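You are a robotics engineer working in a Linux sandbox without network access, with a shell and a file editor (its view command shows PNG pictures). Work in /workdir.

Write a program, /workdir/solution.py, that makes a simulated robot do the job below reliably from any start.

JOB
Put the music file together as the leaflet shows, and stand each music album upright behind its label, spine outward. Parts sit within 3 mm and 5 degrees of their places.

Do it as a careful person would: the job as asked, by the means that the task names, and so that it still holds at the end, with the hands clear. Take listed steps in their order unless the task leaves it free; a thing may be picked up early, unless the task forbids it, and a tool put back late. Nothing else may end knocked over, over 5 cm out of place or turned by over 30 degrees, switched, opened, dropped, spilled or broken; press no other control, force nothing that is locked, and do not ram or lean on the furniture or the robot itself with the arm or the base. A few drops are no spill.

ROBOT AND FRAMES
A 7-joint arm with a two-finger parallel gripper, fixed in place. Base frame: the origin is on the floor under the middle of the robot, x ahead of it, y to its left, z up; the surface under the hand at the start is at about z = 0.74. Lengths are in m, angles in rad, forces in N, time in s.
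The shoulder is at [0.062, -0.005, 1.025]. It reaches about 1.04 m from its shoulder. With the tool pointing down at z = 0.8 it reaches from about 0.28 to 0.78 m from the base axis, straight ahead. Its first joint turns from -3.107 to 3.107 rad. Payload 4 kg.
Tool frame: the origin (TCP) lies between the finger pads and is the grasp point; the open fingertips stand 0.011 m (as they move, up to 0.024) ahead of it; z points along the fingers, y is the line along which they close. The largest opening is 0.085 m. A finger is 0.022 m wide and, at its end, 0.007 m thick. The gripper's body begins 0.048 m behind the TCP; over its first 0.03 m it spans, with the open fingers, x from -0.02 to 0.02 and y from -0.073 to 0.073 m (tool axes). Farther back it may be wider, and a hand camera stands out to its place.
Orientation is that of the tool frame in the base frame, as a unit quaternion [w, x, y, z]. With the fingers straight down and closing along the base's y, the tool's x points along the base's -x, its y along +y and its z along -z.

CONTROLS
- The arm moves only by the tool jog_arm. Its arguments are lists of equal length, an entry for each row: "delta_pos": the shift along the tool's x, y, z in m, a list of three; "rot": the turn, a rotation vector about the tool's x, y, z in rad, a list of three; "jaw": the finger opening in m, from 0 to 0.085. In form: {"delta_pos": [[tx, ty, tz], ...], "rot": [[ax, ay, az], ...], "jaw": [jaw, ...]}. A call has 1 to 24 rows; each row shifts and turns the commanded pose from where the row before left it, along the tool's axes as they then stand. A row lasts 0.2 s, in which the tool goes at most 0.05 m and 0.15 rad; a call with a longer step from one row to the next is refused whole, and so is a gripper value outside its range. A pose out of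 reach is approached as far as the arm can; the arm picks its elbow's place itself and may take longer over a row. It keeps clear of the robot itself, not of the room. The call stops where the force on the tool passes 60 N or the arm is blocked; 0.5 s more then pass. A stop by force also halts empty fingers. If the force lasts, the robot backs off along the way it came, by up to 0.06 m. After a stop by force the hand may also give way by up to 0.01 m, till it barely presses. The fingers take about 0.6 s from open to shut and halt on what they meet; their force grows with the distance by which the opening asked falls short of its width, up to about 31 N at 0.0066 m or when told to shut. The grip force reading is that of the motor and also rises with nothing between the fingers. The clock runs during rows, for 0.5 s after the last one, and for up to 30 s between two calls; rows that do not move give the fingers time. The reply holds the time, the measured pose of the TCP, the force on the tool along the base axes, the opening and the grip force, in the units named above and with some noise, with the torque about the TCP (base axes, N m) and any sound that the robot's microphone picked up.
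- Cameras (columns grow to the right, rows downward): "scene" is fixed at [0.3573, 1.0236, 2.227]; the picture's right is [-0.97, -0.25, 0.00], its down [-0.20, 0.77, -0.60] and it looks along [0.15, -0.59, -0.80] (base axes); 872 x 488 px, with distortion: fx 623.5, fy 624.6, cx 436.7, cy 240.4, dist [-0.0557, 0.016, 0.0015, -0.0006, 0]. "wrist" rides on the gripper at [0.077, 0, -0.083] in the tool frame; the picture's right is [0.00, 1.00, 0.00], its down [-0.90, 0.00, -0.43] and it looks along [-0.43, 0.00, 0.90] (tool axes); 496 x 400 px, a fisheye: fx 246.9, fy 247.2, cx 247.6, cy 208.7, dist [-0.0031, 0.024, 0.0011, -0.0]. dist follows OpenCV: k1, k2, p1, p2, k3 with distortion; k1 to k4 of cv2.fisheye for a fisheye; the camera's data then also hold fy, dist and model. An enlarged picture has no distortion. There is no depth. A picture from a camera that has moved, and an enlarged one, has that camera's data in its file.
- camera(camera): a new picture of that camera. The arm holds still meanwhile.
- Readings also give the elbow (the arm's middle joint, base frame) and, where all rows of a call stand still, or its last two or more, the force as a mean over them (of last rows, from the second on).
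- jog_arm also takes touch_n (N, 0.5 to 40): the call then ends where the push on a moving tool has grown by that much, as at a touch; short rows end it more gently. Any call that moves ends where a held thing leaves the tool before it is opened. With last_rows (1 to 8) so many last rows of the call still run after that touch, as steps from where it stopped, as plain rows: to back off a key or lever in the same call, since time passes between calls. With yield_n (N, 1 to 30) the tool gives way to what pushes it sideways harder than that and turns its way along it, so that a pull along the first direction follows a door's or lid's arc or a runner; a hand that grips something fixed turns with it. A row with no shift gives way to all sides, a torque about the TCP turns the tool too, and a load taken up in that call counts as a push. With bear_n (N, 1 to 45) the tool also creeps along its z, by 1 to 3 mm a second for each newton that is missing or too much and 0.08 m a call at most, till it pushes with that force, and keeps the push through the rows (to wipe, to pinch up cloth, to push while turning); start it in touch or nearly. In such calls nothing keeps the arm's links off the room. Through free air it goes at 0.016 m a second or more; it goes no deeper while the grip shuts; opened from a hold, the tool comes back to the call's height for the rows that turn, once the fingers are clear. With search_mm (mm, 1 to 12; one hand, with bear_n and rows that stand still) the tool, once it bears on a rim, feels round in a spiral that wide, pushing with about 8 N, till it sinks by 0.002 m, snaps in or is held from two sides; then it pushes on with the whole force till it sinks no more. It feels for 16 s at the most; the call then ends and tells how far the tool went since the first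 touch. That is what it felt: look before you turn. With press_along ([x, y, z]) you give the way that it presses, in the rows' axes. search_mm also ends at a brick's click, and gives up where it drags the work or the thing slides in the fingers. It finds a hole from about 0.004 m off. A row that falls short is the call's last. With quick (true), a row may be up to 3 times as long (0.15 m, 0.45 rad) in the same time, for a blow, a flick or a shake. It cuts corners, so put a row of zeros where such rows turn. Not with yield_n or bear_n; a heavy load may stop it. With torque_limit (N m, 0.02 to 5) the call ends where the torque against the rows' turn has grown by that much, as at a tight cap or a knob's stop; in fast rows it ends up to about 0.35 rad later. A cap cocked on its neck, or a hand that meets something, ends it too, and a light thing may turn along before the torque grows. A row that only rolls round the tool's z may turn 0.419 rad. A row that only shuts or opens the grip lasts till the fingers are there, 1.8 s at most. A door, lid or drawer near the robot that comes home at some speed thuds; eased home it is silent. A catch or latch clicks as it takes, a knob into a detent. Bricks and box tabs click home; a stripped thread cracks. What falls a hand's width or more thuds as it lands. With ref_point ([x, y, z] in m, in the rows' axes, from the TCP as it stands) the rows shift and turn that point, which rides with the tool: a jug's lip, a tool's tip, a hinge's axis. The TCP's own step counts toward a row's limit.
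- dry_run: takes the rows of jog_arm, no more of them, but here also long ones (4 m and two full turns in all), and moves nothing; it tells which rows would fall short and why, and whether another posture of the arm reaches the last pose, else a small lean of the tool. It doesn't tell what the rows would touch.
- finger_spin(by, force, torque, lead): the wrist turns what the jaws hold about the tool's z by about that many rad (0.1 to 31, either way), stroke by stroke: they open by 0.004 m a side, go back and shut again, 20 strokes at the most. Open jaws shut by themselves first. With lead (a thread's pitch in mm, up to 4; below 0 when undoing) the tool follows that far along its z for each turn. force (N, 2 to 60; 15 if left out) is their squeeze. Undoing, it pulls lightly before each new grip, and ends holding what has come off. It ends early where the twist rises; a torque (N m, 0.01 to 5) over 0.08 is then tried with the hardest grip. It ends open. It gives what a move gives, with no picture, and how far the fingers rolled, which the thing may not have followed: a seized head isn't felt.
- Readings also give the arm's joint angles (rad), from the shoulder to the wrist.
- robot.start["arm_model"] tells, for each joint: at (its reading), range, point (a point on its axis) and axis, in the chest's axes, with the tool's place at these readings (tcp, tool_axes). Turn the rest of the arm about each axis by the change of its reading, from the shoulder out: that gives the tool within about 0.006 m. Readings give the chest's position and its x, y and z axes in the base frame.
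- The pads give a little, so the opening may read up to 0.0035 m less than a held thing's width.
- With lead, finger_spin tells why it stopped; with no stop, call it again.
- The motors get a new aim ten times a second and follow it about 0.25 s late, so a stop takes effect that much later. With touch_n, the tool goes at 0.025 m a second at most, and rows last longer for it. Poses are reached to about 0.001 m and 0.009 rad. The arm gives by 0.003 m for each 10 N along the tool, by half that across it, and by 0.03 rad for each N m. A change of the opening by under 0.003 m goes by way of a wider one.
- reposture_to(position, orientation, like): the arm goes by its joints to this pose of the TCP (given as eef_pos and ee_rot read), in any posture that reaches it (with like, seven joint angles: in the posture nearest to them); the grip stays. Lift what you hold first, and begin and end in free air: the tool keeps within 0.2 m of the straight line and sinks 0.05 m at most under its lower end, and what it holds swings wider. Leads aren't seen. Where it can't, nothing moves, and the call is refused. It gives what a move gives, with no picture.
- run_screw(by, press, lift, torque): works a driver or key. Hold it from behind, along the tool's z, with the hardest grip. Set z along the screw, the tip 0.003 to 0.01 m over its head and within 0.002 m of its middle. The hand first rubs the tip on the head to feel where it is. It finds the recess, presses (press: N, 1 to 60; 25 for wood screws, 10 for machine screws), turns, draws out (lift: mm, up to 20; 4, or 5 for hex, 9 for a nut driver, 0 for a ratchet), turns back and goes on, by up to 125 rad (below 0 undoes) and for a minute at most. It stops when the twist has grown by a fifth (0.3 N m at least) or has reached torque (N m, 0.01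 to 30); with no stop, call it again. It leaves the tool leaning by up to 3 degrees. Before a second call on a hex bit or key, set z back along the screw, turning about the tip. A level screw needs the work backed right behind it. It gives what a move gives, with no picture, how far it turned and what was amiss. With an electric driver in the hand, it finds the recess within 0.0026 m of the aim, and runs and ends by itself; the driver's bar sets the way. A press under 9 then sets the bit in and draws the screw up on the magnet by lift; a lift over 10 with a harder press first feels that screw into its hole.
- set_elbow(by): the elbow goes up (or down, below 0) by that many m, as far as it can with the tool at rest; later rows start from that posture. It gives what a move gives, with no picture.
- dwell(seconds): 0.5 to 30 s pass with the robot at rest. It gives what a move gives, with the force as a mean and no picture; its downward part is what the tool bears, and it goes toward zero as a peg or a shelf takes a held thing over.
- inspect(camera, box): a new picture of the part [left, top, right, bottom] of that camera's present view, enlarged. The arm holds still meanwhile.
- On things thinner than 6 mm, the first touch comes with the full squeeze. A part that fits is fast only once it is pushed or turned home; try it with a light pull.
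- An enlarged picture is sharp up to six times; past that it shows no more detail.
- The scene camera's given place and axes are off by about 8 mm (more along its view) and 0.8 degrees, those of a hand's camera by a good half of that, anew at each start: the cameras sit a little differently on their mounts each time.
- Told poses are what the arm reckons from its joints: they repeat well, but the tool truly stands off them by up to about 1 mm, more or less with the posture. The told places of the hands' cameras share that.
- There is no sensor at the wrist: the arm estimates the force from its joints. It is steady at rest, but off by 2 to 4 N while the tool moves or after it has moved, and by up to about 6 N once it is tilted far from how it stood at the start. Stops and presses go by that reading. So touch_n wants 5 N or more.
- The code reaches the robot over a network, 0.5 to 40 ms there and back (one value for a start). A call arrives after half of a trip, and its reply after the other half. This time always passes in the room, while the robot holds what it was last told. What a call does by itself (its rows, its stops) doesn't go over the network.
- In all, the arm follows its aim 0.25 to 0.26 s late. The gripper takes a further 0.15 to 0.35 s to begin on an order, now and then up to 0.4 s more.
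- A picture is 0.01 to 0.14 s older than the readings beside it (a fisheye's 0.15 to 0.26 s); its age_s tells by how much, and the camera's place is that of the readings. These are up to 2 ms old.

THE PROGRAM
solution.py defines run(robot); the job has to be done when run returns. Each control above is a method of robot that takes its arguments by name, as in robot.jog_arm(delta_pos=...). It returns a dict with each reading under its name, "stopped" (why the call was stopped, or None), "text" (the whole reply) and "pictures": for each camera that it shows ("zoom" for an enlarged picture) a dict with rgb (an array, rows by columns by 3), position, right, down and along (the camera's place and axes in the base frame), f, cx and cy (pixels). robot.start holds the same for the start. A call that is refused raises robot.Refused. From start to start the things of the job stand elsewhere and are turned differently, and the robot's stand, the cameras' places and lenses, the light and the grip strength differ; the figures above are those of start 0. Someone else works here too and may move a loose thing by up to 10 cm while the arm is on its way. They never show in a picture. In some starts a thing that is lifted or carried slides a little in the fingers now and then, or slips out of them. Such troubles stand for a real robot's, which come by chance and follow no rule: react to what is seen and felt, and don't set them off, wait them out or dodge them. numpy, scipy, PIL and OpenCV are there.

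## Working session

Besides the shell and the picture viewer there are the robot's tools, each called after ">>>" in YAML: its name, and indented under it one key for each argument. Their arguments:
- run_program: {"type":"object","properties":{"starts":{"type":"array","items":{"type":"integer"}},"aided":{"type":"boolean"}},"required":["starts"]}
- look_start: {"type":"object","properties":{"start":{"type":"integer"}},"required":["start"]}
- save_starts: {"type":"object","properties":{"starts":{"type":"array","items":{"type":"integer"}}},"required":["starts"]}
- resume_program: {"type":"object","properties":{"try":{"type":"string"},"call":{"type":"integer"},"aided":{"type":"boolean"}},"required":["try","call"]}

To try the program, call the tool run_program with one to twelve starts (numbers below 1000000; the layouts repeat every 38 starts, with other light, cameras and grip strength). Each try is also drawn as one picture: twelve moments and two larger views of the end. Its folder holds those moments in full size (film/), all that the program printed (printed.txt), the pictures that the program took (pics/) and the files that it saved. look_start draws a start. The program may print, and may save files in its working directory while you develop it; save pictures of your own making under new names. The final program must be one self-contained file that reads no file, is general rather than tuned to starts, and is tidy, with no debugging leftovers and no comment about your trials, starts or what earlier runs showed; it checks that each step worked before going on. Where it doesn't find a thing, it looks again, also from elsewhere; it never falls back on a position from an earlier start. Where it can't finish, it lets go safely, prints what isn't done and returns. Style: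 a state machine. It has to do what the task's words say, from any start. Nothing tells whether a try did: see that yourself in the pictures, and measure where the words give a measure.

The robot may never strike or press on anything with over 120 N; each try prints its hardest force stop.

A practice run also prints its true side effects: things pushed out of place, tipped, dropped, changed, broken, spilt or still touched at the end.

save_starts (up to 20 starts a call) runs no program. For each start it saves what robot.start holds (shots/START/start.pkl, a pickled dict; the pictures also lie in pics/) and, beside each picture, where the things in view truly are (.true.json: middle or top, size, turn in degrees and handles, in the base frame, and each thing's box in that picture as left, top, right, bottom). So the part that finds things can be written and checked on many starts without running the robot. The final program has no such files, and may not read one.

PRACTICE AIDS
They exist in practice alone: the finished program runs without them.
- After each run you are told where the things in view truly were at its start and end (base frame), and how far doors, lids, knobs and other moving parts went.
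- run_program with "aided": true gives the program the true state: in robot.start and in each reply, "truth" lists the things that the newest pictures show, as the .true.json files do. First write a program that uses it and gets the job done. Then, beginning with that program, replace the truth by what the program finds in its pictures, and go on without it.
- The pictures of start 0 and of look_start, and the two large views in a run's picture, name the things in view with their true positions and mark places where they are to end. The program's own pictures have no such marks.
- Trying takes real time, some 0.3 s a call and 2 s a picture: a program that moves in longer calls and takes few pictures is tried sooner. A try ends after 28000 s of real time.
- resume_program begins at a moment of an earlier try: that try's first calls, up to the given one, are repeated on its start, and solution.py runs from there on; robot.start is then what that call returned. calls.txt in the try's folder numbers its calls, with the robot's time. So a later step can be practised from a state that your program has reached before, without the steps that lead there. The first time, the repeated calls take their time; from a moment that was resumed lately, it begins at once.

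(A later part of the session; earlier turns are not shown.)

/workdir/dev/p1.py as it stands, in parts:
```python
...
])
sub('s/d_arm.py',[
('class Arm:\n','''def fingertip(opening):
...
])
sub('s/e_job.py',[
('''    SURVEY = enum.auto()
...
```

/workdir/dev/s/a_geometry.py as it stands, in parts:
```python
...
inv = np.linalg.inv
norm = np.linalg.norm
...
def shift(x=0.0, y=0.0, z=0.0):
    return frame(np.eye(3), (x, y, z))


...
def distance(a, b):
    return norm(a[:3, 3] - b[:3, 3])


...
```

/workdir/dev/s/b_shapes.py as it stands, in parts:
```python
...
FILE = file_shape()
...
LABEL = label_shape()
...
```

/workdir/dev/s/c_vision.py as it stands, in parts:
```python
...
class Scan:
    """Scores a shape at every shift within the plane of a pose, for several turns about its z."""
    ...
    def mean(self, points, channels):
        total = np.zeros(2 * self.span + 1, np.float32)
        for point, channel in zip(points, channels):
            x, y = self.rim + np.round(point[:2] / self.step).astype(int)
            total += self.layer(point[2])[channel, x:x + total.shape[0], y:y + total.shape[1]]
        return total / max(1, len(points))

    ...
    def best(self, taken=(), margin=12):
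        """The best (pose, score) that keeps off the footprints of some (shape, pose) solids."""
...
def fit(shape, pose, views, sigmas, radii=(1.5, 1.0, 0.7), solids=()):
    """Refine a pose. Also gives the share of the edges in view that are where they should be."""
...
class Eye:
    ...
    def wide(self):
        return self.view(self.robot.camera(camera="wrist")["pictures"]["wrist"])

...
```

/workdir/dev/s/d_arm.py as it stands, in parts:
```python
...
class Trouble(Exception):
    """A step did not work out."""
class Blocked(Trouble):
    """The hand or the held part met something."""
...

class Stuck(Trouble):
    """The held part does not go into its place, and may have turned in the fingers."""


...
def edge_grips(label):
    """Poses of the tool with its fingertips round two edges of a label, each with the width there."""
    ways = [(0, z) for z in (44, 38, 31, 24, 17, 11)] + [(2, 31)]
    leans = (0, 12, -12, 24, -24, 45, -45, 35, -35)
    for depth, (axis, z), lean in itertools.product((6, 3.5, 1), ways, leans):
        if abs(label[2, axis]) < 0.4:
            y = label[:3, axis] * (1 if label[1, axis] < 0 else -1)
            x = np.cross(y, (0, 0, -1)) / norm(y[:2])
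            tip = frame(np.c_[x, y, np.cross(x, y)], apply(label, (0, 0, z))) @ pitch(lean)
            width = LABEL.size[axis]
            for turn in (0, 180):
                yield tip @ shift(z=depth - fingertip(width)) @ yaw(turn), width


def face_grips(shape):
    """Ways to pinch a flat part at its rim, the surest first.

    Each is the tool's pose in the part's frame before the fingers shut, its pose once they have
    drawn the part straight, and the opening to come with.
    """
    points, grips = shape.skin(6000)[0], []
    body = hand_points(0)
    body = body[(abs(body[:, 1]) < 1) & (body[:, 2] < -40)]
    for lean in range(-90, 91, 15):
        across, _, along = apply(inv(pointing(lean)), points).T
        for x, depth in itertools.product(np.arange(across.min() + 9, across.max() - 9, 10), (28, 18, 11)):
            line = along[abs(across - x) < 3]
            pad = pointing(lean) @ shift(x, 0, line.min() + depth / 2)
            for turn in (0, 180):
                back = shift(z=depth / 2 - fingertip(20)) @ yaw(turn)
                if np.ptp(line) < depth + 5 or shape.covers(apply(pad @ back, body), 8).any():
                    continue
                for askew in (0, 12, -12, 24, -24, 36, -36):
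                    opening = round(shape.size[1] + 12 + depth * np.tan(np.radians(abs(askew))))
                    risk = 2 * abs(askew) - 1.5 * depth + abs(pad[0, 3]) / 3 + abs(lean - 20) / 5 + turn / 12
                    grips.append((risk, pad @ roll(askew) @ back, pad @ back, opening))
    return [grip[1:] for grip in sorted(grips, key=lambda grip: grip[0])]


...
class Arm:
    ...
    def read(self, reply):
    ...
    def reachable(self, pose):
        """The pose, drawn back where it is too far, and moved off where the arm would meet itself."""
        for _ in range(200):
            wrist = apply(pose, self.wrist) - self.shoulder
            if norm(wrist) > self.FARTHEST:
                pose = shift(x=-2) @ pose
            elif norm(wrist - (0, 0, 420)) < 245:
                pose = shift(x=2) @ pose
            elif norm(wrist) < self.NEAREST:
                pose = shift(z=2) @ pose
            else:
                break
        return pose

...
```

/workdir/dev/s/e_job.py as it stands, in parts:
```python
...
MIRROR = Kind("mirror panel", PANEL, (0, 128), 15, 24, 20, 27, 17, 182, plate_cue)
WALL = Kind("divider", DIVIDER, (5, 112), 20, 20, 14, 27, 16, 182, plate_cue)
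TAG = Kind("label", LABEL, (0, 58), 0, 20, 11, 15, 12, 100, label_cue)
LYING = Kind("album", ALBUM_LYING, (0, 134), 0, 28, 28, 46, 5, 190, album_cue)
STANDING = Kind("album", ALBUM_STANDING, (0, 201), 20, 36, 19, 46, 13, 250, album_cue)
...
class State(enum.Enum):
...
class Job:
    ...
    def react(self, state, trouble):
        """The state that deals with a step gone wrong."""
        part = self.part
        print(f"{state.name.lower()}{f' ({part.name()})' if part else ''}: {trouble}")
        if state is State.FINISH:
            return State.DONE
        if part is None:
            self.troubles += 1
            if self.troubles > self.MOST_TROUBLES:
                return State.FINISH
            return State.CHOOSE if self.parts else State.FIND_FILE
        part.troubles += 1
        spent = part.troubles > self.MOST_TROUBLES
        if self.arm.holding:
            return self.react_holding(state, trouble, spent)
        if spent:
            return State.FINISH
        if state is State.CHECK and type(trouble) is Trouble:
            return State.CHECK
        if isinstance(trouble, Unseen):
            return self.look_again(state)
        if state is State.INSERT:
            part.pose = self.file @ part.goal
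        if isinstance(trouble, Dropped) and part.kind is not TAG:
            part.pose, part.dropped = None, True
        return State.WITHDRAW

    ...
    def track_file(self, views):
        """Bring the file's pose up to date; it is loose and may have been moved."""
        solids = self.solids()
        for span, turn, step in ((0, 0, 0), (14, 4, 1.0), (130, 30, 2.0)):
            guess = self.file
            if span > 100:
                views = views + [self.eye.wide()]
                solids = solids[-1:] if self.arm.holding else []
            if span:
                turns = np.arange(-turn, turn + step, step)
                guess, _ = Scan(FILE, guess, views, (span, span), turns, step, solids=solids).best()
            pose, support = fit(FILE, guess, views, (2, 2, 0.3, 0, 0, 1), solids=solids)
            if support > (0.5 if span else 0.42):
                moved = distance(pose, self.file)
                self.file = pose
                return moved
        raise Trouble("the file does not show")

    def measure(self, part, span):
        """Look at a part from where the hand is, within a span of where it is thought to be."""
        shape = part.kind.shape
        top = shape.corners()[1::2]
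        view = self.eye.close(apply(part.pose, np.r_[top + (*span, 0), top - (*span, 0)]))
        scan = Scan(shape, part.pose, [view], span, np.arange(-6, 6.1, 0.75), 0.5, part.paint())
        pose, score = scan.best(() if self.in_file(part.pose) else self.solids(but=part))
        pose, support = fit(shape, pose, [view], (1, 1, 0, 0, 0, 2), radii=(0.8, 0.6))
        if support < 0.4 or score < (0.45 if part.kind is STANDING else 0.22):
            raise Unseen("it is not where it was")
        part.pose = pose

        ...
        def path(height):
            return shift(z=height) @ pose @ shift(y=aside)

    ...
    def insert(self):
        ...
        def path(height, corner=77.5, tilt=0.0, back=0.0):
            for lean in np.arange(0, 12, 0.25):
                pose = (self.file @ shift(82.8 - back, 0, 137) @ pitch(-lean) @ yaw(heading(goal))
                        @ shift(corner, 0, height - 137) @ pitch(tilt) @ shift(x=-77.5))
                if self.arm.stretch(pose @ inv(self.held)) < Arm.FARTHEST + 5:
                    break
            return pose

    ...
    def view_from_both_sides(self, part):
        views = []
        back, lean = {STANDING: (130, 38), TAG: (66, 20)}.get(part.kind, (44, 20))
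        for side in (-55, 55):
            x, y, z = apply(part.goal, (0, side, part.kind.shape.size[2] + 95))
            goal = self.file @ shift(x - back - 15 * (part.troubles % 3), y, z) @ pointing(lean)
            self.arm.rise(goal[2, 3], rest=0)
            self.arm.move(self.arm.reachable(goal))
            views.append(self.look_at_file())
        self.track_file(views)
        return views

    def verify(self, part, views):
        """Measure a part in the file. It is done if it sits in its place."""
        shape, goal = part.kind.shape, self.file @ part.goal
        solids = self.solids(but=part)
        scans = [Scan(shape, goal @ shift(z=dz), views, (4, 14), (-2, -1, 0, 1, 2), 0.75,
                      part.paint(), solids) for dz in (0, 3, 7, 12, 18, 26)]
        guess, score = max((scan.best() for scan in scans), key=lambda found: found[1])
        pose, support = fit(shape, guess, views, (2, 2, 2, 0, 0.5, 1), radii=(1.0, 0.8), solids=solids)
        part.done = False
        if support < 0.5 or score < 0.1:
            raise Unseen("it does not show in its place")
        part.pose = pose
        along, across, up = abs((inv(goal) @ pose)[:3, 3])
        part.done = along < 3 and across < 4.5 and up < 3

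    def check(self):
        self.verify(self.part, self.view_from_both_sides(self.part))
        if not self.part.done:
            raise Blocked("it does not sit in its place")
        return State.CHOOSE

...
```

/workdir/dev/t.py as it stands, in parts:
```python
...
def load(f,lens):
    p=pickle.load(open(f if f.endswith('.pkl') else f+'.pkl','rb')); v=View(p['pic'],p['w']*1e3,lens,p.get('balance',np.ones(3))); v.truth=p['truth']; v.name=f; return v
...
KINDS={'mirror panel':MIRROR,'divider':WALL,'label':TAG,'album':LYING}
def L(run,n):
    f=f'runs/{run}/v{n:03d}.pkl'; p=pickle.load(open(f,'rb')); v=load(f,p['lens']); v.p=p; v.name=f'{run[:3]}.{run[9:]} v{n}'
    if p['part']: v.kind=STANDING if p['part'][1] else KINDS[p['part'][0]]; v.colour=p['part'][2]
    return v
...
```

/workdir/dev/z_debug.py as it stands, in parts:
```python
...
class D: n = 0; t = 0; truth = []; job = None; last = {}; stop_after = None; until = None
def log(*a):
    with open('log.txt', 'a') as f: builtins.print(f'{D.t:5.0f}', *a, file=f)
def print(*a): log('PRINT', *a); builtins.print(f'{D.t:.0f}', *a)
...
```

```bash
cd /workdir; cat > dev/t26.py <<'E'
exec(open('/workdir/dev/t25.py').read().split("if __name__")[0])
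import re
rows=[]
for d in sorted(glob.glob('runs/032_*')):
    run=d[5:]
    for l in open(d+'/log.txt'):
        m=re.match(r' *(\d+) +verify (\w+) label v(\d+) .* (True|False) err',l)
        if not m: continue
        n=int(m[3]); vs=[L(run,n-1),L(run,n)]; p=vs[1].p
        nx=pickle.load(open(f'runs/{run}/v{n+1:03d}.pkl','rb')); F=nx['file']
        q=[q for q in p['parts'] if q[0]=='label' and q[2]==m[2]][0]; goal=F@q[3]
        solids=[((STANDING if r[1] else KINDS[r[0]]).shape,F@r[3] if r[5] else r[4]) for r in p['parts'] if r is not q and r[4] is not None]
        out=[]
        for dz in (0,3,7,12):
            g,sc=Scan(LABEL,goal@shift(z=dz),vs,(4,14),(-2,-1,0,1,2),0.75,m[2],solids).best()
            P,s=fit(LABEL,g,vs,(2,2,2,0,0.5,1),radii=(1.0,0.8),solids=solids); out.append(f'{sc:.2f}/{s:.2f}{(inv(goal)@P)[:3,3].round(0).astype(int).tolist()}')
        P,s=fit(LABEL,goal,vs,(2,2,2,0,0.5,1),radii=(1.0,0.8),solids=solids)
        print(run[9:],m[2][:3],m[4][0],' '.join(out),f'| {s:.2f}',(inv(goal)@P)[:3,3].round(1).tolist())
E
python3 dev/t26.py | awk '$3=="F" || NR%5==0'
```

```text
61 pur T 0.27/0.97[0, 1, 0] 0.26/0.94[0, 1, 0] 0.16/0.81[0, 3, 5] 0.15/0.66[0, 2, 11] | 0.94 [-0.5, 1.1, 0.2]
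62 pur T 0.23/1.00[0, -1, 0] 0.25/1.00[0, -1, 0] 0.14/0.82[0, 1, 5] 0.13/0.62[1, 3, 10] | 1.00 [0.1, -0.6, 0.2]
64 pur T 0.22/0.99[-1, -1, -1] 0.19/0.99[0, -1, 0] 0.15/0.65[4, -1, 5] 0.12/0.45[-4, 0, 10] | 0.99 [-0.6, -0.6, -0.5]
65 yel F 0.31/0.70[-1, 0, -3] 0.29/1.00[0, 0, 1] 0.22/0.73[0, 1, 6] 0.16/0.56[2, 0, 12] | 1.00 [-0.2, -0.5, 0.8]
65 blu F 0.26/1.00[-1, 0, 0] 0.29/0.79[0, 2, 5] 0.22/0.57[0, 1, 11] 0.15/0.57[0, 1, 11] | 1.00 [-0.5, 0.3, 0.1]
65 blu T 0.41/1.00[0, 0, 1] 0.36/1.00[0, 0, 1] 0.29/0.80[0, 0, 6] 0.21/0.53[0, 2, 12] | 1.00 [-0.2, 0.3, 0.5]
66 blu T 0.21/1.00[0, -1, 1] 0.28/0.78[0, 0, 2] 0.18/0.55[0, -1, 8] 0.12/0.56[0, 1, 11] | 1.00 [-0.4, -0.6, 0.6]
67 yel F 0.29/0.86[-1, 1, -5] 0.27/1.00[0, 0, 0] 0.19/0.75[0, 2, 5] 0.14/0.51[-3, 1, 10] | 1.00 [-0.2, 0.2, 0.3]
67 red T 0.25/0.99[0, -1, 0] 0.18/0.95[0, 0, 0] 0.14/0.73[0, 2, 6] 0.13/0.52[1, 1, 11] | 0.99 [0.2, -0.4, 0.5]
68 red T 0.21/1.00[-1, 0, 0] 0.17/0.69[0, -1, 6] 0.12/0.81[0, 2, 6] 0.13/0.62[0, 1, 11] | 1.00 [-0.7, 0.0, 0.2]
70 red T 0.21/1.00[-1, -1, 0] 0.16/1.00[-1, -1, 0] 0.12/0.58[-5, -1, 5] 0.12/0.53[1, 0, 10] | 1.00 [-0.7, -0.6, -0.3]
70 blu F 0.23/1.00[0, -1, -1] 0.26/0.74[1, 1, 5] 0.16/0.60[0, 0, 10] 0.11/0.56[0, 1, 10] | 0.99 [0.4, -0.7, -0.5]
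71 yel T 0.34/1.00[0, 0, 1] 0.33/1.00[0, 0, 1] 0.25/0.86[0, 2, 6] 0.18/0.58[0, 1, 11] | 1.00 [-0.3, -0.4, 0.5]
71 blu F 0.24/0.99[0, 0, 0] 0.27/0.85[-1, 2, 5] 0.20/0.68[-3, 2, 5] 0.14/0.65[-2, 6, 14] | 0.99 [-0.5, 0.2, -0.2]
71 pur T 0.25/0.90[-1, 0, 1] 0.31/0.92[-1, 0, 1] 0.19/0.80[0, 2, 5] 0.12/0.74[0, 6, 14] | 0.89 [-0.7, 0.1, 0.5]
88 pur T 0.26/1.00[0, 0, 0] 0.31/1.00[0, 0, 0] 0.19/0.82[1, 2, 5] 0.13/0.60[1, 5, 12] | 1.00 [0.2, 0.2, 0.4]
93 blu F 0.26/0.95[0, -1, -1] 0.27/0.74[0, 1, 5] 0.21/0.59[0, 0, 10] 0.14/0.57[0, 1, 10] | 0.95 [-0.1, -0.8, -1.0]
93 gre T 0.14/1.00[-1, -1, 0] 0.10/0.99[-1, 0, 0] 0.08/0.43[-2, 1, 10] 0.09/0.45[-3, 0, 11] | 1.00 [-0.5, -0.5, -0.4]
```

```bash
cd /workdir; grep -B6 -A4 'fell short' runs/032_start93/log.txt | cut -c1-260; grep -B8 -A6 'does not go into its slot' runs/032_start67/log.txt | cut -c1-260
```

```text
ee_rot: [-0.002, 0.945, 0.004, 0.328]
contact_force: [3.2, -1.3, -3.4]
moment: [0.27, -0.28, 0.33]
gripper_width: 0.0191
grip_force: 0.2
joint angles: [-0.50
  849 PRINT check (red album): the arm fell short
  849    REACT v145 scan None fit None -> WITHDRAW
  849 WITHDRAW red album [-0.5 -0.2  0.2  2.2 -0.6  0.7  1.1] 
  850 LOCATE red album [-0.5 -0.2  0.2  2.2 -0.6  0.7  1.1] 
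  854    measure v146 scan 0.88 fit [0.91] [523.4 -82.3 759.7   0.1] err [-0.6  0.7  0.7] tyaw -90.0 tilt 0
--
ee_rot: [0.0, 0.946, 0.003, 0.326]
contact_force: [0.9, -1.2, -2.3]
moment: [0.22, -0.34, 0.35]
gripper_width: 0.0191
grip_force: 0.0
joint angles: [-0.576
 1104 PRINT check (purple album): the arm fell short
 1104    REACT v171 scan None fit None -> WITHDRAW
 1104 WITHDRAW purple album [-0.6 -0.2 -0.   2.2 -0.6  0.6  0.9] 
 1105 LOCATE purple album [-0.6 -0.2 -0.   2.2 -0.6  0.6  0.9] 
 1110    measure v172 scan 0.91 fit [1.0] [523.1 -50.7 759.3   0.1] err [0.1 1.3 0.3] tyaw -90.0 tilt 0
  159    hold v32 scan None fit [0.85] grip [  0.6  -0.3 127.6] err [ 0.7  0.2 -1.6] tyaw -90.0 tilt 5
  162    sag v33 [0.0, 0.49]
  162    hold v33 scan None fit [0.9] grip [  0.6  -0.3 127.6] err [ 1.6  0.2 -1.6] tyaw -90.0 tilt 5
  166    sag v34 [0.6, 0.49]
  166    hold v34 scan None fit [0.95] grip [  0.5  -0.4 128.2] err [ 1.7 -0.8 -2.2] tyaw -90.0 tilt 5
  169    sag v35 [-0.2, 0.5]
  169    hold v35 scan None fit [0.85] grip [  0.5  -0.4 128. ] err [ 1.6 -0.8 -1.4] tyaw -90.0 tilt 5
  173    feel 142 -2.4 -2.2 -2.4 0.1 3.2 BEAR@134 2.5 BEAR@134 3.0 BEAR@134 3.7 BEAR@134 2.4 BEAR@134 2.5 BEAR@134
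  173 PRINT insert (copper mirror panel): it does not go into its slot
  173    REACT v35 scan None fit None -> PUT_BACK
  173 PUT_BACK copper mirror panel [ 0.1  1.   0.3  0.4 -0.1  1.8 -1.5] 
  177    sag v36 [0.8, 0.63]
  177    hold v36 scan None fit [1.0] grip [  0.5  -0.3 128.8] err [ 0.7 -0.4  0.5] tyaw -2.0 tilt 1
  189    feel 39 -2.7 -3.1 -2.7 -2.7 -2.8 -3.2 -2.3 -2.1 -2.4
  194    STOP jog_arm stopped in row 14: the force on the tool changed by as much as was asked F [1.1, -0.1, -1.7]
```

```bash
cd /workdir; grep -B10 'fell short' runs/032_start93/log.txt | cut -c1-260 | grep -v -E '^(ee_rot|contact|moment|grip)' | head -24; awk '$1>=135 && $1<=160' runs/032_start67/log.txt | cut -c1-200;  awk '$1>=208 && $1<=260' runs/032_start67/log.txt | cut -c1-200; grep -h 'feel 1[34]' runs/032*/log.txt | cut -c1-120
```

```text
  843    lower -1.3 F [ 1.9  0.  -4.2]
  846 CHECK red album [-0.5  0.2 -0.3  1.8  0.   0.8  0.2] 
  849    SHORT t: 849.0
eef_pos: [0.3999, -0.137, 1.0641]
joint angles: [-0.50
  849 PRINT check (red album): the arm fell short
--
 1099    lower -2.0 F [ 1.  -1.2 -4.7]
 1101 CHECK purple album [-0.4  0.2 -0.3  1.8  0.   0.8  0.1] 
 1104    SHORT t: 1104.4
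eef_pos: [0.4239, -0.1028, 1.0646]
joint angles: [-0.576
 1104 PRINT check (purple album): the arm fell short
  135    measure v24 scan 0.46 fit [0.68] [686.7 337.7 753.7  -2.1] err [ 1.7 -0.3  0.7] tyaw 0.0 tilt 1
  135 GRASP copper mirror panel [ 0.6  0.9  0.   0.8  0.1  1.2 -0.6] 
  140    sag v25 [1.8, 0.6]
  142    sag v26 [-0.06, 0.59]
  142    hold v26 scan None fit [1.0] grip [  0.6   0.2 128.2] err [ 1.1 -1.5  0.5] tyaw -2.0 tilt 0
  142 CARRY copper mirror panel [ 0.6  0.9  0.   0.8  0.1  1.2 -0.6] 
  148    file v27 scan None fit [0.42] [635.8  -1.  747.3  -0.3] err [-4.2 -1.  -0.2] tyaw -90.0 tilt 0
  148    sag v28 [-0.8, 0.66]
  148    hold v28 scan None fit [0.85] grip [  0.6   0.1 127.4] err [ 0.9 -0.7  0.7] tyaw -90.0 tilt 0
  148 INSERT copper mirror panel [ 0.2  0.9  0.3  0.5  0.   1.8 -1.6] 
  149    file v29 scan None fit [0.5] [636.8  -1.3 747.3  -0.3] err [-3.2 -1.3 -0.2] tyaw -90.0 tilt 0
  149    sag v30 [0.0, 0.6]
  149    hold v30 scan None fit [0.9] grip [  0.6   0.1 127.4] err [-0.4 -0.3  1.4] tyaw -90.0 tilt 5
  157    sag v31 [0.2, 0.51]
  157    hold v31 scan None fit [1.0] grip [  0.6  -0.2 127.6] err [ 0.9 -0.8 -1.8] tyaw -90.0 tilt 5
  159    sag v32 [0.0, 0.51]
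  159    hold v32 scan None fit [0.85] grip [  0.6  -0.3 127.6] err [ 0.7  0.2 -1.6] tyaw -90.0 tilt 5
  209    sag v40 [-0.16, 0.6]
  209    hold v40 scan None fit [0.9] grip [ -0.1   0.2 128. ] err [ 0.4 -0.6  0.7] tyaw -1.0 tilt 0
  209 CARRY copper mirror panel [ 0.6  0.9  0.   0.9  0.1  1.1 -0.6] 
  215    file v41 scan 0.67 fit [0.42, 0.93] [639.4  -1.1 747.6  -0.3] err [-0.6 -1.1  0.1] tyaw -90.0 tilt 0
  215    sag v42 [-0.6, 0.64]
  215    hold v42 scan None fit [1.0] grip [ -0.1   0.1 127.4] err [ 0.7 -0.6  0.9] tyaw -90.0 tilt 0
  215 INSERT copper mirror panel [ 0.2  0.9  0.3  0.5  0.   1.8 -1.6] 
  218    file v43 scan None fit [0.93] [639.5  -1.3 747.5  -0.3] err [-0.5 -1.3  0. ] tyaw -90.0 tilt 0
  218    sag v44 [0.0, 0.59]
  218    hold v44 scan None fit [1.0] grip [ -0.1   0.1 127.4] err [ 0.2 -0.4  1.7] tyaw -90.0 tilt 5
  227    feel 142 -1.4 -2.0 -1.9 -1.8 -1.6 -1.6 -1.6
  237    feel 133 -1.6 -0.9 -1.6 -0.9 -2.1 -1.8 -0.6
  248    STOP jog_arm stopped in row 11: the force on the tool changed by as much as was asked F [-0.2, -2.4, 0.1]
  248    lower 0.7 F [-0.2 -2.4  0.1]
  251 CHECK copper mirror panel [ 0.2  1.   0.3  0.6 -0.   1.6 -1.6] 
  257    file v46 scan None fit [0.74] [639.7  -1.6 748.2  -0.7] err [-0.3 -0.6  0.7] tyaw -90.0 tilt 0
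  257    verify copper mirror panel v46 scan 0.51 fit [0.96] [ 0.1  0.1 -0.7  0.  -0.2  0.3] True err [ 0.6 -1.5  0.5] tyaw -90.0 tilt 0
  257 CHOOSE copper mirror panel [-0.   0.6 -0.1  1.1  0.1  1.  -0. ] 
  257 LOCATE pink divider [-0.   0.6 -0.1  1.1  0.1  1.  -0. ] 
  146    feel 142 -0.6 -1.6 -1.5 -1.7 -1.3 -1.4 -1.6
  156    feel 133 0.3 1.1 0.3 1.2 1.3 0.0 1.1
  145    feel 142 -0.6 -1.4 -1.7 -2.4 -1.9 -2.4 -1.7
  155    feel 133 -0.9 -0.6 -0.7 -1.2 0.8 -0.9 -1.1
  151    feel 142 -1.7 -1.7 -1.8 -2.1 -1.3 -1.5 -2.0
  164    feel 133 -1.3 -0.9 -0.9 -2.0 -2.3 -0.8 2.8 BEAR@121 1.3
  151    feel 142 0.4 0.2 0.2 -0.1 -1.0 -0.8 -0.9
  161    feel 133 -0.1 -0.8 -1.1 -1.1 -0.5 -0.6 0.1
  146    feel 142 -1.8 -3.2 -3.3 -2.2 -1.6 -2.3 -1.8
  159    feel 133 -2.5 -2.3 -2.3 -0.5 0.4 0.0 1.1 BEAR@121 -0.4
  154    feel 142 -1.6 -1.6 -2.6 -2.0 -2.2 -1.4 -1.1
  165    feel 133 -1.8 -2.1 -2.0 -1.9 -2.8 -1.4 -2.0
  173    feel 142 -2.4 -2.2 -2.4 0.1 3.2 BEAR@134 2.5 BEAR@134 3.0 BEAR@134 3.7 BEAR@134 2.4 BEAR@134 2.5 BEAR@134
  227    feel 142 -1.4 -2.0 -1.9 -1.8 -1.6 -1.6 -1.6
  237    feel 133 -1.6 -0.9 -1.6 -0.9 -2.1 -1.8 -0.6
  147    feel 142 -2.5 -1.7 -3.1 -3.5 -3.1 -1.8 -0.8
  157    feel 133 -2.2 -1.1 -1.3 -1.3 -1.6 -2.0 -0.5
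  150    feel 142 -1.1 -1.2 -0.7 -1.3 -0.5 1.1 -0.2
  160    feel 133 -1.1 0.7 0.1 0.3 0.8 0.4 -0.4
  141    feel 142 -1.8 -2.2 -2.4 -0.8 -2.2 -0.9 -2.0
  151    feel 133 -1.1 -2.7 -2.6 -2.0 -1.4 -2.0 -0.4
  159    feel 142 -1.7 -0.8 -1.2 -0.9 -1.1 -0.7 -0.6
  169    feel 133 -0.7 -0.7 -1.6 -1.8 -1.5 -1.9 -1.5
  143    feel 142 -1.0 -1.5 -0.8 -0.3 -0.8 -0.1 -0.8
  153    feel 133 -0.6 -1.8 -1.0 -0.4 0.6 -0.2 -0.1
```

```bash
cd /workdir; python3 - <<'E'
import glob,re,numpy as np
rows=[]
for f in glob.glob('runs/032*/log.txt')+glob.glob('runs/019*/log.txt'):
    st=''
    for l in open(f):
        m=re.match(r' *\d+ ([A-Z_]+) (\w+) (\w+)',l)
        if m and m[1]!='PRINT': st=m[1]+':'+m[3]
        m=re.match(r' *\d+ +file v\d+ scan (\S+) fit \[(.*?)\].*err \[(.*?)\]',l)
        if m: rows.append((float(m[2].split(',')[-1]),st,m[1],np.array(m[3].split(),float),f[5:16]))
import collections
by=collections.defaultdict(list)
for r in rows: by[r[1]].append(r[0])
for k,v in sorted(by.items()): print(k,len(v),np.round(np.quantile(v,[0,.05,.25,.5]),2))
for r in sorted(rows,key=lambda r:r[0])[:14]: print(r)
E
```

```text
CARRY:album 85 [0.51 0.54 0.64 0.7 ]
CARRY:divider 92 [0.72 0.77 0.79 0.82]
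CARRY:label 113 [0.59 0.71 0.78 0.81]
CARRY:mirror 27 [0.42 0.9  0.92 0.96]
CHECK:album 82 [0.42 0.54 0.66 0.71]
CHECK:divider 97 [0.7  0.78 0.81 0.83]
CHECK:label 102 [0.65 0.7  0.75 0.78]
CHECK:mirror 23 [0.62 0.67 0.68 0.7 ]
CHOOSE:album 16 [0.51 0.55 0.61 0.66]
DRAW_FILE:mirror 6 [0.45 0.46 0.48 0.72]
INSERT:divider 92 [0.65 0.66 0.71 0.74]
INSERT:label 113 [0.57 0.67 0.75 0.79]
INSERT:mirror 27 [0.5  0.9  0.93 0.97]
(0.42, 'CHECK:album', 'None', array([-1.7,  0.5, -0.4]), '032_start93')
(0.42, 'CARRY:mirror', 'None', array([-4.2, -1. , -0.2]), '032_start67')
(0.45, 'DRAW_FILE:mirror', 'None', array([-3.7, -1.5, -1.4]), '032_start88')
(0.47, 'DRAW_FILE:mirror', 'None', array([-2.8,  0.7, -2.1]), '032_start66')
(0.5, 'CHECK:album', 'None', array([-0.1, -0.3,  0. ]), '032_start70')
(0.5, 'INSERT:mirror', 'None', array([-3.2, -1.3, -0.2]), '032_start67')
(0.51, 'CARRY:album', 'None', array([-0.7, -0.4,  0.3]), '032_start65')
(0.51, 'CHOOSE:album', 'None', array([ 0.1,  1.1, -0.2]), '019_start59')
(0.52, 'CARRY:album', 'None', array([-0.9,  1.3, -0.4]), '032_start93')
(0.53, 'CHECK:album', 'None', array([-1.1, -1. ,  0.4]), '032_start64')
(0.53, 'DRAW_FILE:mirror', 'None', array([-3. , -1.3, -0.6]), '032_start67')
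(0.53, 'CHECK:album', 'None', array([ 0.2, -1. , -0.6]), '019_start49')
(0.53, 'CARRY:album', 'None', array([ 0.1, -0.3, -0.6]), '019_start49')
(0.53, 'CARRY:album', 'None', array([-2.1, -0.7,  0.4]), '019_start56')
```

```bash
cd /workdir; python3 - <<'E'
import sys; sys.path.insert(0,'dev'); from sub import sub
sub('s/d_arm.py',[
("norm(wrist - (0, 0, 420)) < 245","norm(wrist - (0, 0, 420)) < 270"),
("risk = 2 * abs(askew) - 1.5 * depth + abs(pad[0, 3]) / 3 + abs(lean - 20) / 5 + turn / 12","risk = 2 * abs(askew) - 1.5 * depth + lever / 5 + abs(lean - 20) / 5 + turn / 12"),
("            for turn in (0, 180):\n                back","            lever = abs(pad[0, 3]) + abs(x - across.mean())\n            for turn in (0, 180):\n                back"),
("(0, 12, -12, 24, -24, 36, -36)","(0, 12, -12, 24, -24, 36, -36, 48, -48)"),
('''class Stuck(Trouble):
    """The held part does not go into its place, and may have turned in the fingers."""''','''class Stuck(Trouble):
    """The part does not go into its place, and may have turned in the fingers."""'''),
])
sub('s/e_job.py',[
(("        solids = self.solids()\n        for span, turn","    def measure("),'''        solids, fits = self.solids(), []
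        for span, turn, step, enough in ((0, 0, 0, 0.68), (14, 4, 1.0, 0.41), (130, 30, 2.0, 0.5)):
            guess = self.file
            if span > 100:
                views = views + [self.eye.wide()]
                solids = solids[-1:] if self.arm.holding else []
            if span:
                turns = np.arange(-turn, turn + step, step)
                guess, _ = Scan(FILE, guess, views, (span, span), turns, step, solids=solids).best()
            fits.append(fit(FILE, guess, views, (2, 2, 0.3, 0, 0, 1), solids=solids))
            pose, support = max(fits, key=lambda found: found[1])
            if support > enough:
                moved = distance(pose, self.file)
                self.file = pose
                return moved
        raise Trouble("the file does not show")

'''),
("        if state is State.CHECK and type(trouble) is Trouble:","        if state is State.CHECK and not isinstance(trouble, (Stuck, Unseen)):"),
('raise Blocked("it does not sit in its place")','raise Stuck("it does not sit in its place")'),
("shift(x - back - 15 * (part.troubles % 3), y, z)","shift(x - back + (0, 20, -15)[part.troubles % 3], y, z)"),
(("        guess, score = max((scan.best() for scan in scans), key=lambda found: found[1])\n        pose, support = fit(shape","        part.done = False"),'''        guesses = sorted((scan.best() for scan in scans), key=lambda found: -found[1])[:3]
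        fits = [(*fit(shape, guess, views, (2, 2, 2, 0, 0.5, 1), radii=(1.0, 0.8), solids=solids), score)
                for guess, score in guesses]
        pose, support, score = max(fits, key=lambda found: found[1] + found[2] / 2)
'''),
])
E
cat > dev/x/b1.py <<'E'
def random_drops(j):
    if not hasattr(D, 'rng'): D.rng = np.random.default_rng(int(j.eye.first.image.sum()) % 1000003); D.plates = D.rng.random() < 0.6; D.plan = {}
    p = j.part
    if p.kind is TAG or getattr(p, 'tests', 0) or (p.kind.cue is plate_cue and not D.plates): return None
    key = id(p), p.kind
    if key not in D.plan:
        y = abs((inv(j.file) @ p.home)[1, 3]); r = D.rng
        chance = {MIRROR: 0.4, WALL: 0.7, STANDING: 0.8, LYING: 0.08}[p.kind]
        D.plan[key] = None if r.random() > chance else ('z', r.uniform(70, p.kind.carried - 10)) if r.random() < 0.25 or p.kind is LYING else ('y', r.uniform(30, y))
    return D.plan[key]
D.drops = random_drops
E
dev/build.sh "$(cat dev/x/b1.py)"
```

```text
2045 solution.py
```

>>> run_program:
  starts: [41,46,48,50,53,55,58,60,63,66,67,93]
  aided: true

```text
start 41: the simulator could not run this start; take another

start 46: the program ran to its end; ended at 1026 s after 604 calls; force stops 0; side effects: none; picture: runs/035_start46/film.png
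truly, at the start (base frame, m): mirror panel middle [0.585, 0.338, 0.833], turned 0.0 degrees; file divider middle [0.585, 0.299, 0.815], turned -90.0 degrees; file divider middle [0.585, 0.259, 0.815], turned -90.0 degrees; file divider middle [0.585, 0.219, 0.815], turned -90.0 degrees; file divider middle [0.585, 0.179, 0.815], turned -90.0 degrees; file label middle [0.42, 0.212, 0.784], turned -90.0 degrees; music album middle [0.555, -0.265, 0.827], turned -90.0 degrees; file label middle [0.42, 0.356, 0.784], turned -90.0 degrees; music album middle [0.555, -0.357, 0.827], turned -90.0 degrees; file label middle [0.42, 0.164, 0.784], turned -90.0 degrees; music album middle [0.555, -0.219, 0.827], turned -90.0 degrees; file label middle [0.42, 0.308, 0.784], turned -90.0 degrees; music album middle [0.555, -0.311, 0.827], turned -90.0 degrees; file label middle [0.42, 0.26, 0.784], turned -90.0 degrees; music album middle [0.555, -0.173, 0.827], turned -90.0 degrees; label strip middle [0.42, 0.26, 0.757], turned 0.0 degrees
truly, at the end (base frame, m): mirror panel middle [0.657, 0.0, 0.839], turned 90.0 degrees; file divider middle [0.575, -0.015, 0.821], turned -90.0 degrees; file divider middle [0.575, -0.048, 0.821], turned -90.0 degrees; file divider middle [0.575, 0.016, 0.821], turned -90.0 degrees; file divider middle [0.575, 0.048, 0.821], turned -90.0 degrees; file label middle [0.489, 0.064, 0.826], turned -90.0 degrees; music album middle [0.555, -0.265, 0.827], turned -90.0 degrees; file label middle [0.489, 0.032, 0.826], turned -90.0 degrees; music album middle [0.574, 0.033, 0.864], turned -90.0 degrees; file label middle [0.489, 0.0, 0.826], turned -90.0 degrees; music album middle [0.555, -0.219, 0.827], turned -90.0 degrees; file label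 middle [0.488, -0.032, 0.826], turned -90.0 degrees; music album middle [0.576, -0.022, 0.929], turned -92.0 degrees; file label middle [0.489, -0.064, 0.826], turned -90.0 degrees; music album middle [0.555, -0.173, 0.827], turned -90.0 degrees; music file middle [0.574, 0.0, 0.818], turned -90.0 degrees
916 carry (red album): test
1011 stand_fallen (red album): the arm fell short
1012 stand_fallen (red album): the arm fell short
1013 stand_fallen (red album): the arm fell short
1014 stand_fallen (red album): the arm fell short
1016 stand_fallen (red album): the arm fell short
1016 stand_fallen (red album): the arm fell short
1017 stand_fallen (red album): the arm fell short
1018 stand_fallen (red album): the arm fell short
1019 stand_fallen (red album): the arm fell short
1021 stand_fallen (red album): the arm fell short
1022 stand_fallen (red album): the arm fell short
1022 stand_fallen (red album): the arm fell short
1023 stand_fallen (red album): the arm fell short
1025 stand_fallen (red album): the arm fell short
1025 Not done: green album, purple album, red album, blue album

start 48: the simulator could not run this start; take another

start 50: the program ran to its end; ended at 2197 s after 1227 calls; force stops 0; side effects: score purple on the floor; picture: runs/035_start50/film.png
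truly, at the start (base frame, m): mirror panel middle [0.685, 0.338, 0.833], turned 0.0 degrees; file divider middle [0.685, 0.299, 0.815], turned -90.0 degrees; file divider middle [0.685, 0.259, 0.815], turned -90.0 degrees; file divider middle [0.685, 0.219, 0.815], turned -90.0 degrees; file divider middle [0.685, 0.179, 0.815], turned -90.0 degrees; file label middle [0.52, 0.212, 0.784], turned -90.0 degrees; music album middle [0.655, -0.265, 0.827], turned -90.0 degrees; file label middle [0.52, 0.356, 0.784], turned -90.0 degrees; music album middle [0.655, -0.357, 0.827], turned -90.0 degrees; file label middle [0.52, 0.164, 0.784], turned -90.0 degrees; music album middle [0.655, -0.219, 0.827], turned -90.0 degrees; file label middle [0.52, 0.308, 0.784], turned -90.0 degrees; music album middle [0.655, -0.311, 0.827], turned -90.0 degrees; file label middle [0.52, 0.26, 0.784], turned -90.0 degrees; music album middle [0.655, -0.173, 0.827], turned -90.0 degrees; label strip middle [0.52, 0.26, 0.757], turned 0.0 degrees
truly, at the end (base frame, m): mirror panel middle [0.724, 0.001, 0.839], turned 90.0 degrees; file divider middle [0.643, -0.047, 0.821], turned -90.0 degrees; file divider middle [0.643, 0.017, 0.821], turned -90.0 degrees; file label middle [0.555, 0.063, 0.826], turned -89.0 degrees; music album middle [0.639, 0.063, 0.864], turned -90.0 degrees; file label middle [0.555, 0.031, 0.826], turned -90.0 degrees; music album middle [0.641, 0.031, 0.864], turned -90.0 degrees; file label middle [0.556, 0.0, 0.826], turned -90.0 degrees; music album middle [0.472, 0.144, 0.007], turned 151.0 degrees; file label middle [0.556, -0.032, 0.826], turned -90.0 degrees; music album middle [0.642, -0.032, 0.864], turned -90.0 degrees; file label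 middle [0.556, -0.064, 0.826], turned -90.0 degrees; music album middle [0.655, -0.174, 0.827], turned -90.0 degrees; book block middle [0.655, -0.265, 0.772], turned -90.0 degrees; music file middle [0.641, 0.0, 0.818], turned -90.0 degrees; music project board middle [0.635, 0.0, 0.743], turned -90.0 degrees
211 carry (pink divider): the part left the fingers
866 stand_up (yellow album): test
950 stand_fallen (yellow album): the arm fell short
951 stand_fallen (yellow album): the arm fell short
952 stand_fallen (yellow album): the arm fell short
1134 grasp (red album): it has slid too far in the fingers
1156 carry (red album): test
1233 pick_up_board (red album): the arm fell short
1235 withdraw (red album): the arm fell short
1237 withdraw (red album): the arm fell short
1326 pick_up_board (red album): the arm fell short
1328 withdraw (red album): the arm fell short
1330 withdraw (red album): the arm fell short
1332 withdraw (red album): the arm fell short
1420 pick_up_board (red album): the arm fell short
1423 withdraw (red album): the arm fell short
1425 withdraw (red album): the arm fell short
1636 stand_up (green album): test
1860 stand_up (purple album): test
1893 search_board (purple album): it does not show on the mat
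1921 locate (purple album): it is not where it was
1938 search_board (purple album): it does not show on the mat
1968 locate (purple album): it is not where it was
1985 search_board (purple album): it does not show on the mat
2014 locate (purple album): it is not where it was
2032 search_board (purple album): it does not show on the mat
2060 locate (purple album): it is not where it was
2077 search_board (purple album): it does not show on the mat
2105 locate (purple album): it is not where it was
2121 search_board (purple album): it does not show on the mat
2150 locate (purple album): it is not where it was
2167 search_board (purple album): it does not show on the mat
2195 locate (purple album): it is not where it was
2195 Not done: purple album, blue album

start 53: the program ran to its end; ended at 313 s after 155 calls; force stops 0; side effects: none; picture: runs/035_start53/film.png
truly, at the start (base frame, m): mirror panel middle [0.585, 0.388, 0.833], turned 0.0 degrees; file divider middle [0.585, 0.348, 0.815], turned -90.0 degrees; file divider middle [0.585, 0.308, 0.815], turned -90.0 degrees; file divider middle [0.585, 0.268, 0.815], turned -90.0 degrees; file divider middle [0.585, 0.228, 0.815], turned -90.0 degrees; file label middle [0.42, 0.262, 0.784], turned -90.0 degrees; music album middle [0.555, -0.215, 0.827], turned -90.0 degrees; file label middle [0.42, 0.406, 0.784], turned -90.0 degrees; music album middle [0.555, -0.307, 0.827], turned -90.0 degrees; file label middle [0.42, 0.214, 0.784], turned -90.0 degrees; music album middle [0.555, -0.169, 0.827], turned -90.0 degrees; file label middle [0.42, 0.358, 0.784], turned -90.0 degrees; music album middle [0.555, -0.261, 0.827], turned -90.0 degrees; file label middle [0.42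, 0.31, 0.784], turned -90.0 degrees; music album middle [0.555, -0.123, 0.827], turned -90.0 degrees; label strip middle [0.42, 0.31, 0.757], turned 0.0 degrees
truly, at the end (base frame, m): mirror panel middle [0.583, 0.319, 0.831], turned 0.0 degrees; file divider middle [0.585, 0.35, 0.815], turned -91.0 degrees; file divider middle [0.585, 0.307, 0.815], turned -91.0 degrees; file divider middle [0.585, 0.27, 0.815], turned -91.0 degrees; file divider middle [0.585, 0.23, 0.815], turned -91.0 degrees; file label middle [0.42, 0.262, 0.784], turned -90.0 degrees; music album middle [0.555, -0.215, 0.827], turned -90.0 degrees; file label middle [0.42, 0.406, 0.784], turned -90.0 degrees; music album middle [0.555, -0.307, 0.827], turned -90.0 degrees; file label middle [0.42, 0.214, 0.784], turned -90.0 degrees; music album middle [0.555, -0.169, 0.827], turned -90.0 degrees; file label middle [0.42, 0.358, 0.784], turned -90.0 degrees; music album middle [0.555, -0.261, 0.827], turned -90.0 degrees; file label middle [0.42, 0.31, 0.784], turned -90.0 degrees; music album middle [0.555, -0.123, 0.827], turned -90.0 degrees
121 carry (copper mirror panel): test
204 pick_up_board (copper mirror panel): the fingers have not closed on it
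288 pick_up_board (copper mirror panel): the arm fell short
290 withdraw (copper mirror panel): the arm fell short
292 withdraw (copper mirror panel): the arm fell short
294 withdraw (copper mirror panel): the arm fell short
296 withdraw (copper mirror panel): the arm fell short
298 withdraw (copper mirror panel): the arm fell short
300 withdraw (copper mirror panel): the arm fell short
302 withdraw (copper mirror panel): the arm fell short
304 withdraw (copper mirror panel): the arm fell short
306 withdraw (copper mirror panel): the arm fell short
308 withdraw (copper mirror panel): the arm fell short
310 withdraw (copper mirror panel): the arm fell short
312 withdraw (copper mirror panel): the arm fell short
312 Not done: copper mirror panel, pink divider, pink divider, pink divider, pink divider, green label, yellow label, purple label, red label, blue label, green album, yellow album, purple album, red album, blue album
313 finish (copper mirror panel): the arm fell short

start 55: the simulator could not run this start; take another

start 58: the simulator could not run this start; take another

start 60: the simulator could not run this start; take another

start 63: the simulator could not run this start; take another

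start 66: the program ran to its end; ended at 1282 s after 842 calls; force stops 0; side effects: score red on the floor; picture: runs/035_start66/film.png
truly, at the start (base frame, m): mirror panel middle [0.685, 0.338, 0.833], turned 0.0 degrees; file divider middle [0.685, 0.299, 0.815], turned -90.0 degrees; file divider middle [0.685, 0.259, 0.815], turned -90.0 degrees; file divider middle [0.685, 0.219, 0.815], turned -90.0 degrees; file divider middle [0.685, 0.179, 0.815], turned -90.0 degrees; file label middle [0.52, 0.212, 0.784], turned -90.0 degrees; music album middle [0.655, -0.265, 0.827], turned -90.0 degrees; file label middle [0.52, 0.356, 0.784], turned -90.0 degrees; music album middle [0.655, -0.357, 0.827], turned -90.0 degrees; file label middle [0.52, 0.164, 0.784], turned -90.0 degrees; music album middle [0.655, -0.219, 0.827], turned -90.0 degrees; file label middle [0.52, 0.308, 0.784], turned -90.0 degrees; music album middle [0.655, -0.311, 0.827], turned -90.0 degrees; file label middle [0.52, 0.26, 0.784], turned -90.0 degrees; music album middle [0.655, -0.173, 0.827], turned -90.0 degrees; label strip middle [0.52, 0.26, 0.757], turned 0.0 degrees
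truly, at the end (base frame, m): mirror panel middle [0.723, 0.002, 0.839], turned 91.0 degrees; file divider middle [0.641, 0.049, 0.821], turned -89.0 degrees; file divider middle [0.643, -0.046, 0.821], turned -89.0 degrees; file divider middle [0.642, 0.018, 0.821], turned -89.0 degrees; file divider middle [0.641, -0.015, 0.821], turned -89.0 degrees; file label middle [0.555, 0.064, 0.826], turned -89.0 degrees; music album middle [0.655, -0.265, 0.827], turned -90.0 degrees; file label middle [0.555, 0.032, 0.826], turned -89.0 degrees; music album middle [0.64, 0.033, 0.864], turned -89.0 degrees; file label middle [0.555, 0.001, 0.826], turned -89.0 degrees; music album middle [0.655, -0.219, 0.827], turned -90.0 degrees; file label middle [0.555, -0.031, 0.826], turned -89.0 degrees; music album middle [0.176, -0.262, 0.007], turned 167.0 degrees; file label middle [0.557, -0.064, 0.826], turned -89.0 degrees; music album middle [0.655, -0.173, 0.827], turned -90.0 degrees; book block middle [0.655, -0.265, 0.772], turned -90.0 degrees
715 stand_up (yellow album): test
975 carry (red album): test
992 search_board (red album): it does not show on the mat
1019 locate (red album): it is not where it was
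1035 search_board (red album): it does not show on the mat
1064 locate (red album): it is not where it was
1081 search_board (red album): it does not show on the mat
1107 locate (red album): it is not where it was
1123 search_board (red album): it does not show on the mat
1150 locate (red album): it is not where it was
1167 search_board (red album): it does not show on the mat
1194 locate (red album): it is not where it was
1210 search_board (red album): it does not show on the mat
1237 locate (red album): it is not where it was
1254 search_board (red album): it does not show on the mat
1280 locate (red album): it is not where it was
1280 Not done: green album, purple album, red album, blue album

start 67: the simulator could not run this start; take another

start 93: the program ran to its end; ended at 297 s after 156 calls; force stops 0; side effects: none; picture: runs/035_start93/film.png
truly, at the start (base frame, m): mirror panel middle [0.535, 0.288, 0.833], turned 0.0 degrees; file divider middle [0.535, 0.248, 0.815], turned -90.0 degrees; file divider middle [0.535, 0.208, 0.815], turned -90.0 degrees; file divider middle [0.535, 0.168, 0.815], turned -90.0 degrees; file divider middle [0.535, 0.128, 0.815], turned -90.0 degrees; file label middle [0.37, 0.162, 0.784], turned -90.0 degrees; music album middle [0.505, -0.315, 0.827], turned -90.0 degrees; file label middle [0.37, 0.306, 0.784], turned -90.0 degrees; music album middle [0.505, -0.407, 0.827], turned -90.0 degrees; file label middle [0.37, 0.114, 0.784], turned -90.0 degrees; music album middle [0.505, -0.269, 0.827], turned -90.0 degrees; file label middle [0.37, 0.258, 0.784], turned -90.0 degrees; music album middle [0.505, -0.361, 0.827], turned -90.0 degrees; file label middle [0.37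, 0.21, 0.784], turned -90.0 degrees; music album middle [0.505, -0.223, 0.827], turned -90.0 degrees; music file middle [0.524, -0.05, 0.818], turned -90.0 degrees
truly, at the end (base frame, m): mirror panel middle [0.494, 0.256, 0.832], turned 5.0 degrees; file divider middle [0.535, 0.247, 0.815], turned -90.0 degrees; file divider middle [0.535, 0.208, 0.815], turned -90.0 degrees; file divider middle [0.535, 0.168, 0.815], turned -90.0 degrees; file divider middle [0.535, 0.128, 0.815], turned -90.0 degrees; file label middle [0.37, 0.162, 0.784], turned -90.0 degrees; music album middle [0.505, -0.315, 0.827], turned -90.0 degrees; file label middle [0.37, 0.306, 0.784], turned -90.0 degrees; music album middle [0.505, -0.407, 0.827], turned -90.0 degrees; file label middle [0.37, 0.114, 0.784], turned -90.0 degrees; music album middle [0.505, -0.269, 0.827], turned -90.0 degrees; file label middle [0.37, 0.258, 0.784], turned -90.0 degrees; music album middle [0.505, -0.361, 0.827], turned -90.0 degrees; file label middle [0.37, 0.21, 0.784], turned -90.0 degrees; music album middle [0.505, -0.223, 0.827], turned -90.0 degrees
115 carry (copper mirror panel): test
197 pick_up_board (copper mirror panel): the fingers have not closed on it
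274 pick_up_board (copper mirror panel): the arm fell short
276 withdraw (copper mirror panel): the arm fell short
278 withdraw (copper mirror panel): the arm fell short
280 withdraw (copper mirror panel): the arm fell short
282 withdraw (copper mirror panel): the arm fell short
284 withdraw (copper mirror panel): the arm fell short
286 withdraw (copper mirror panel): the arm fell short
288 withdraw (copper mirror panel): the arm fell short
290 withdraw (copper mirror panel): the arm fell short
292 withdraw (copper mirror panel): the arm fell short
294 withdraw (copper mirror panel): the arm fell short
296 withdraw (copper mirror panel): the arm fell short
297 withdraw (copper mirror panel): the arm fell short
297 Not done: copper mirror panel, pink divider, pink divider, pink divider, pink divider, green label, yellow label, purple label, red label, blue label, green album, yellow album, purple album, red album, blue album
```

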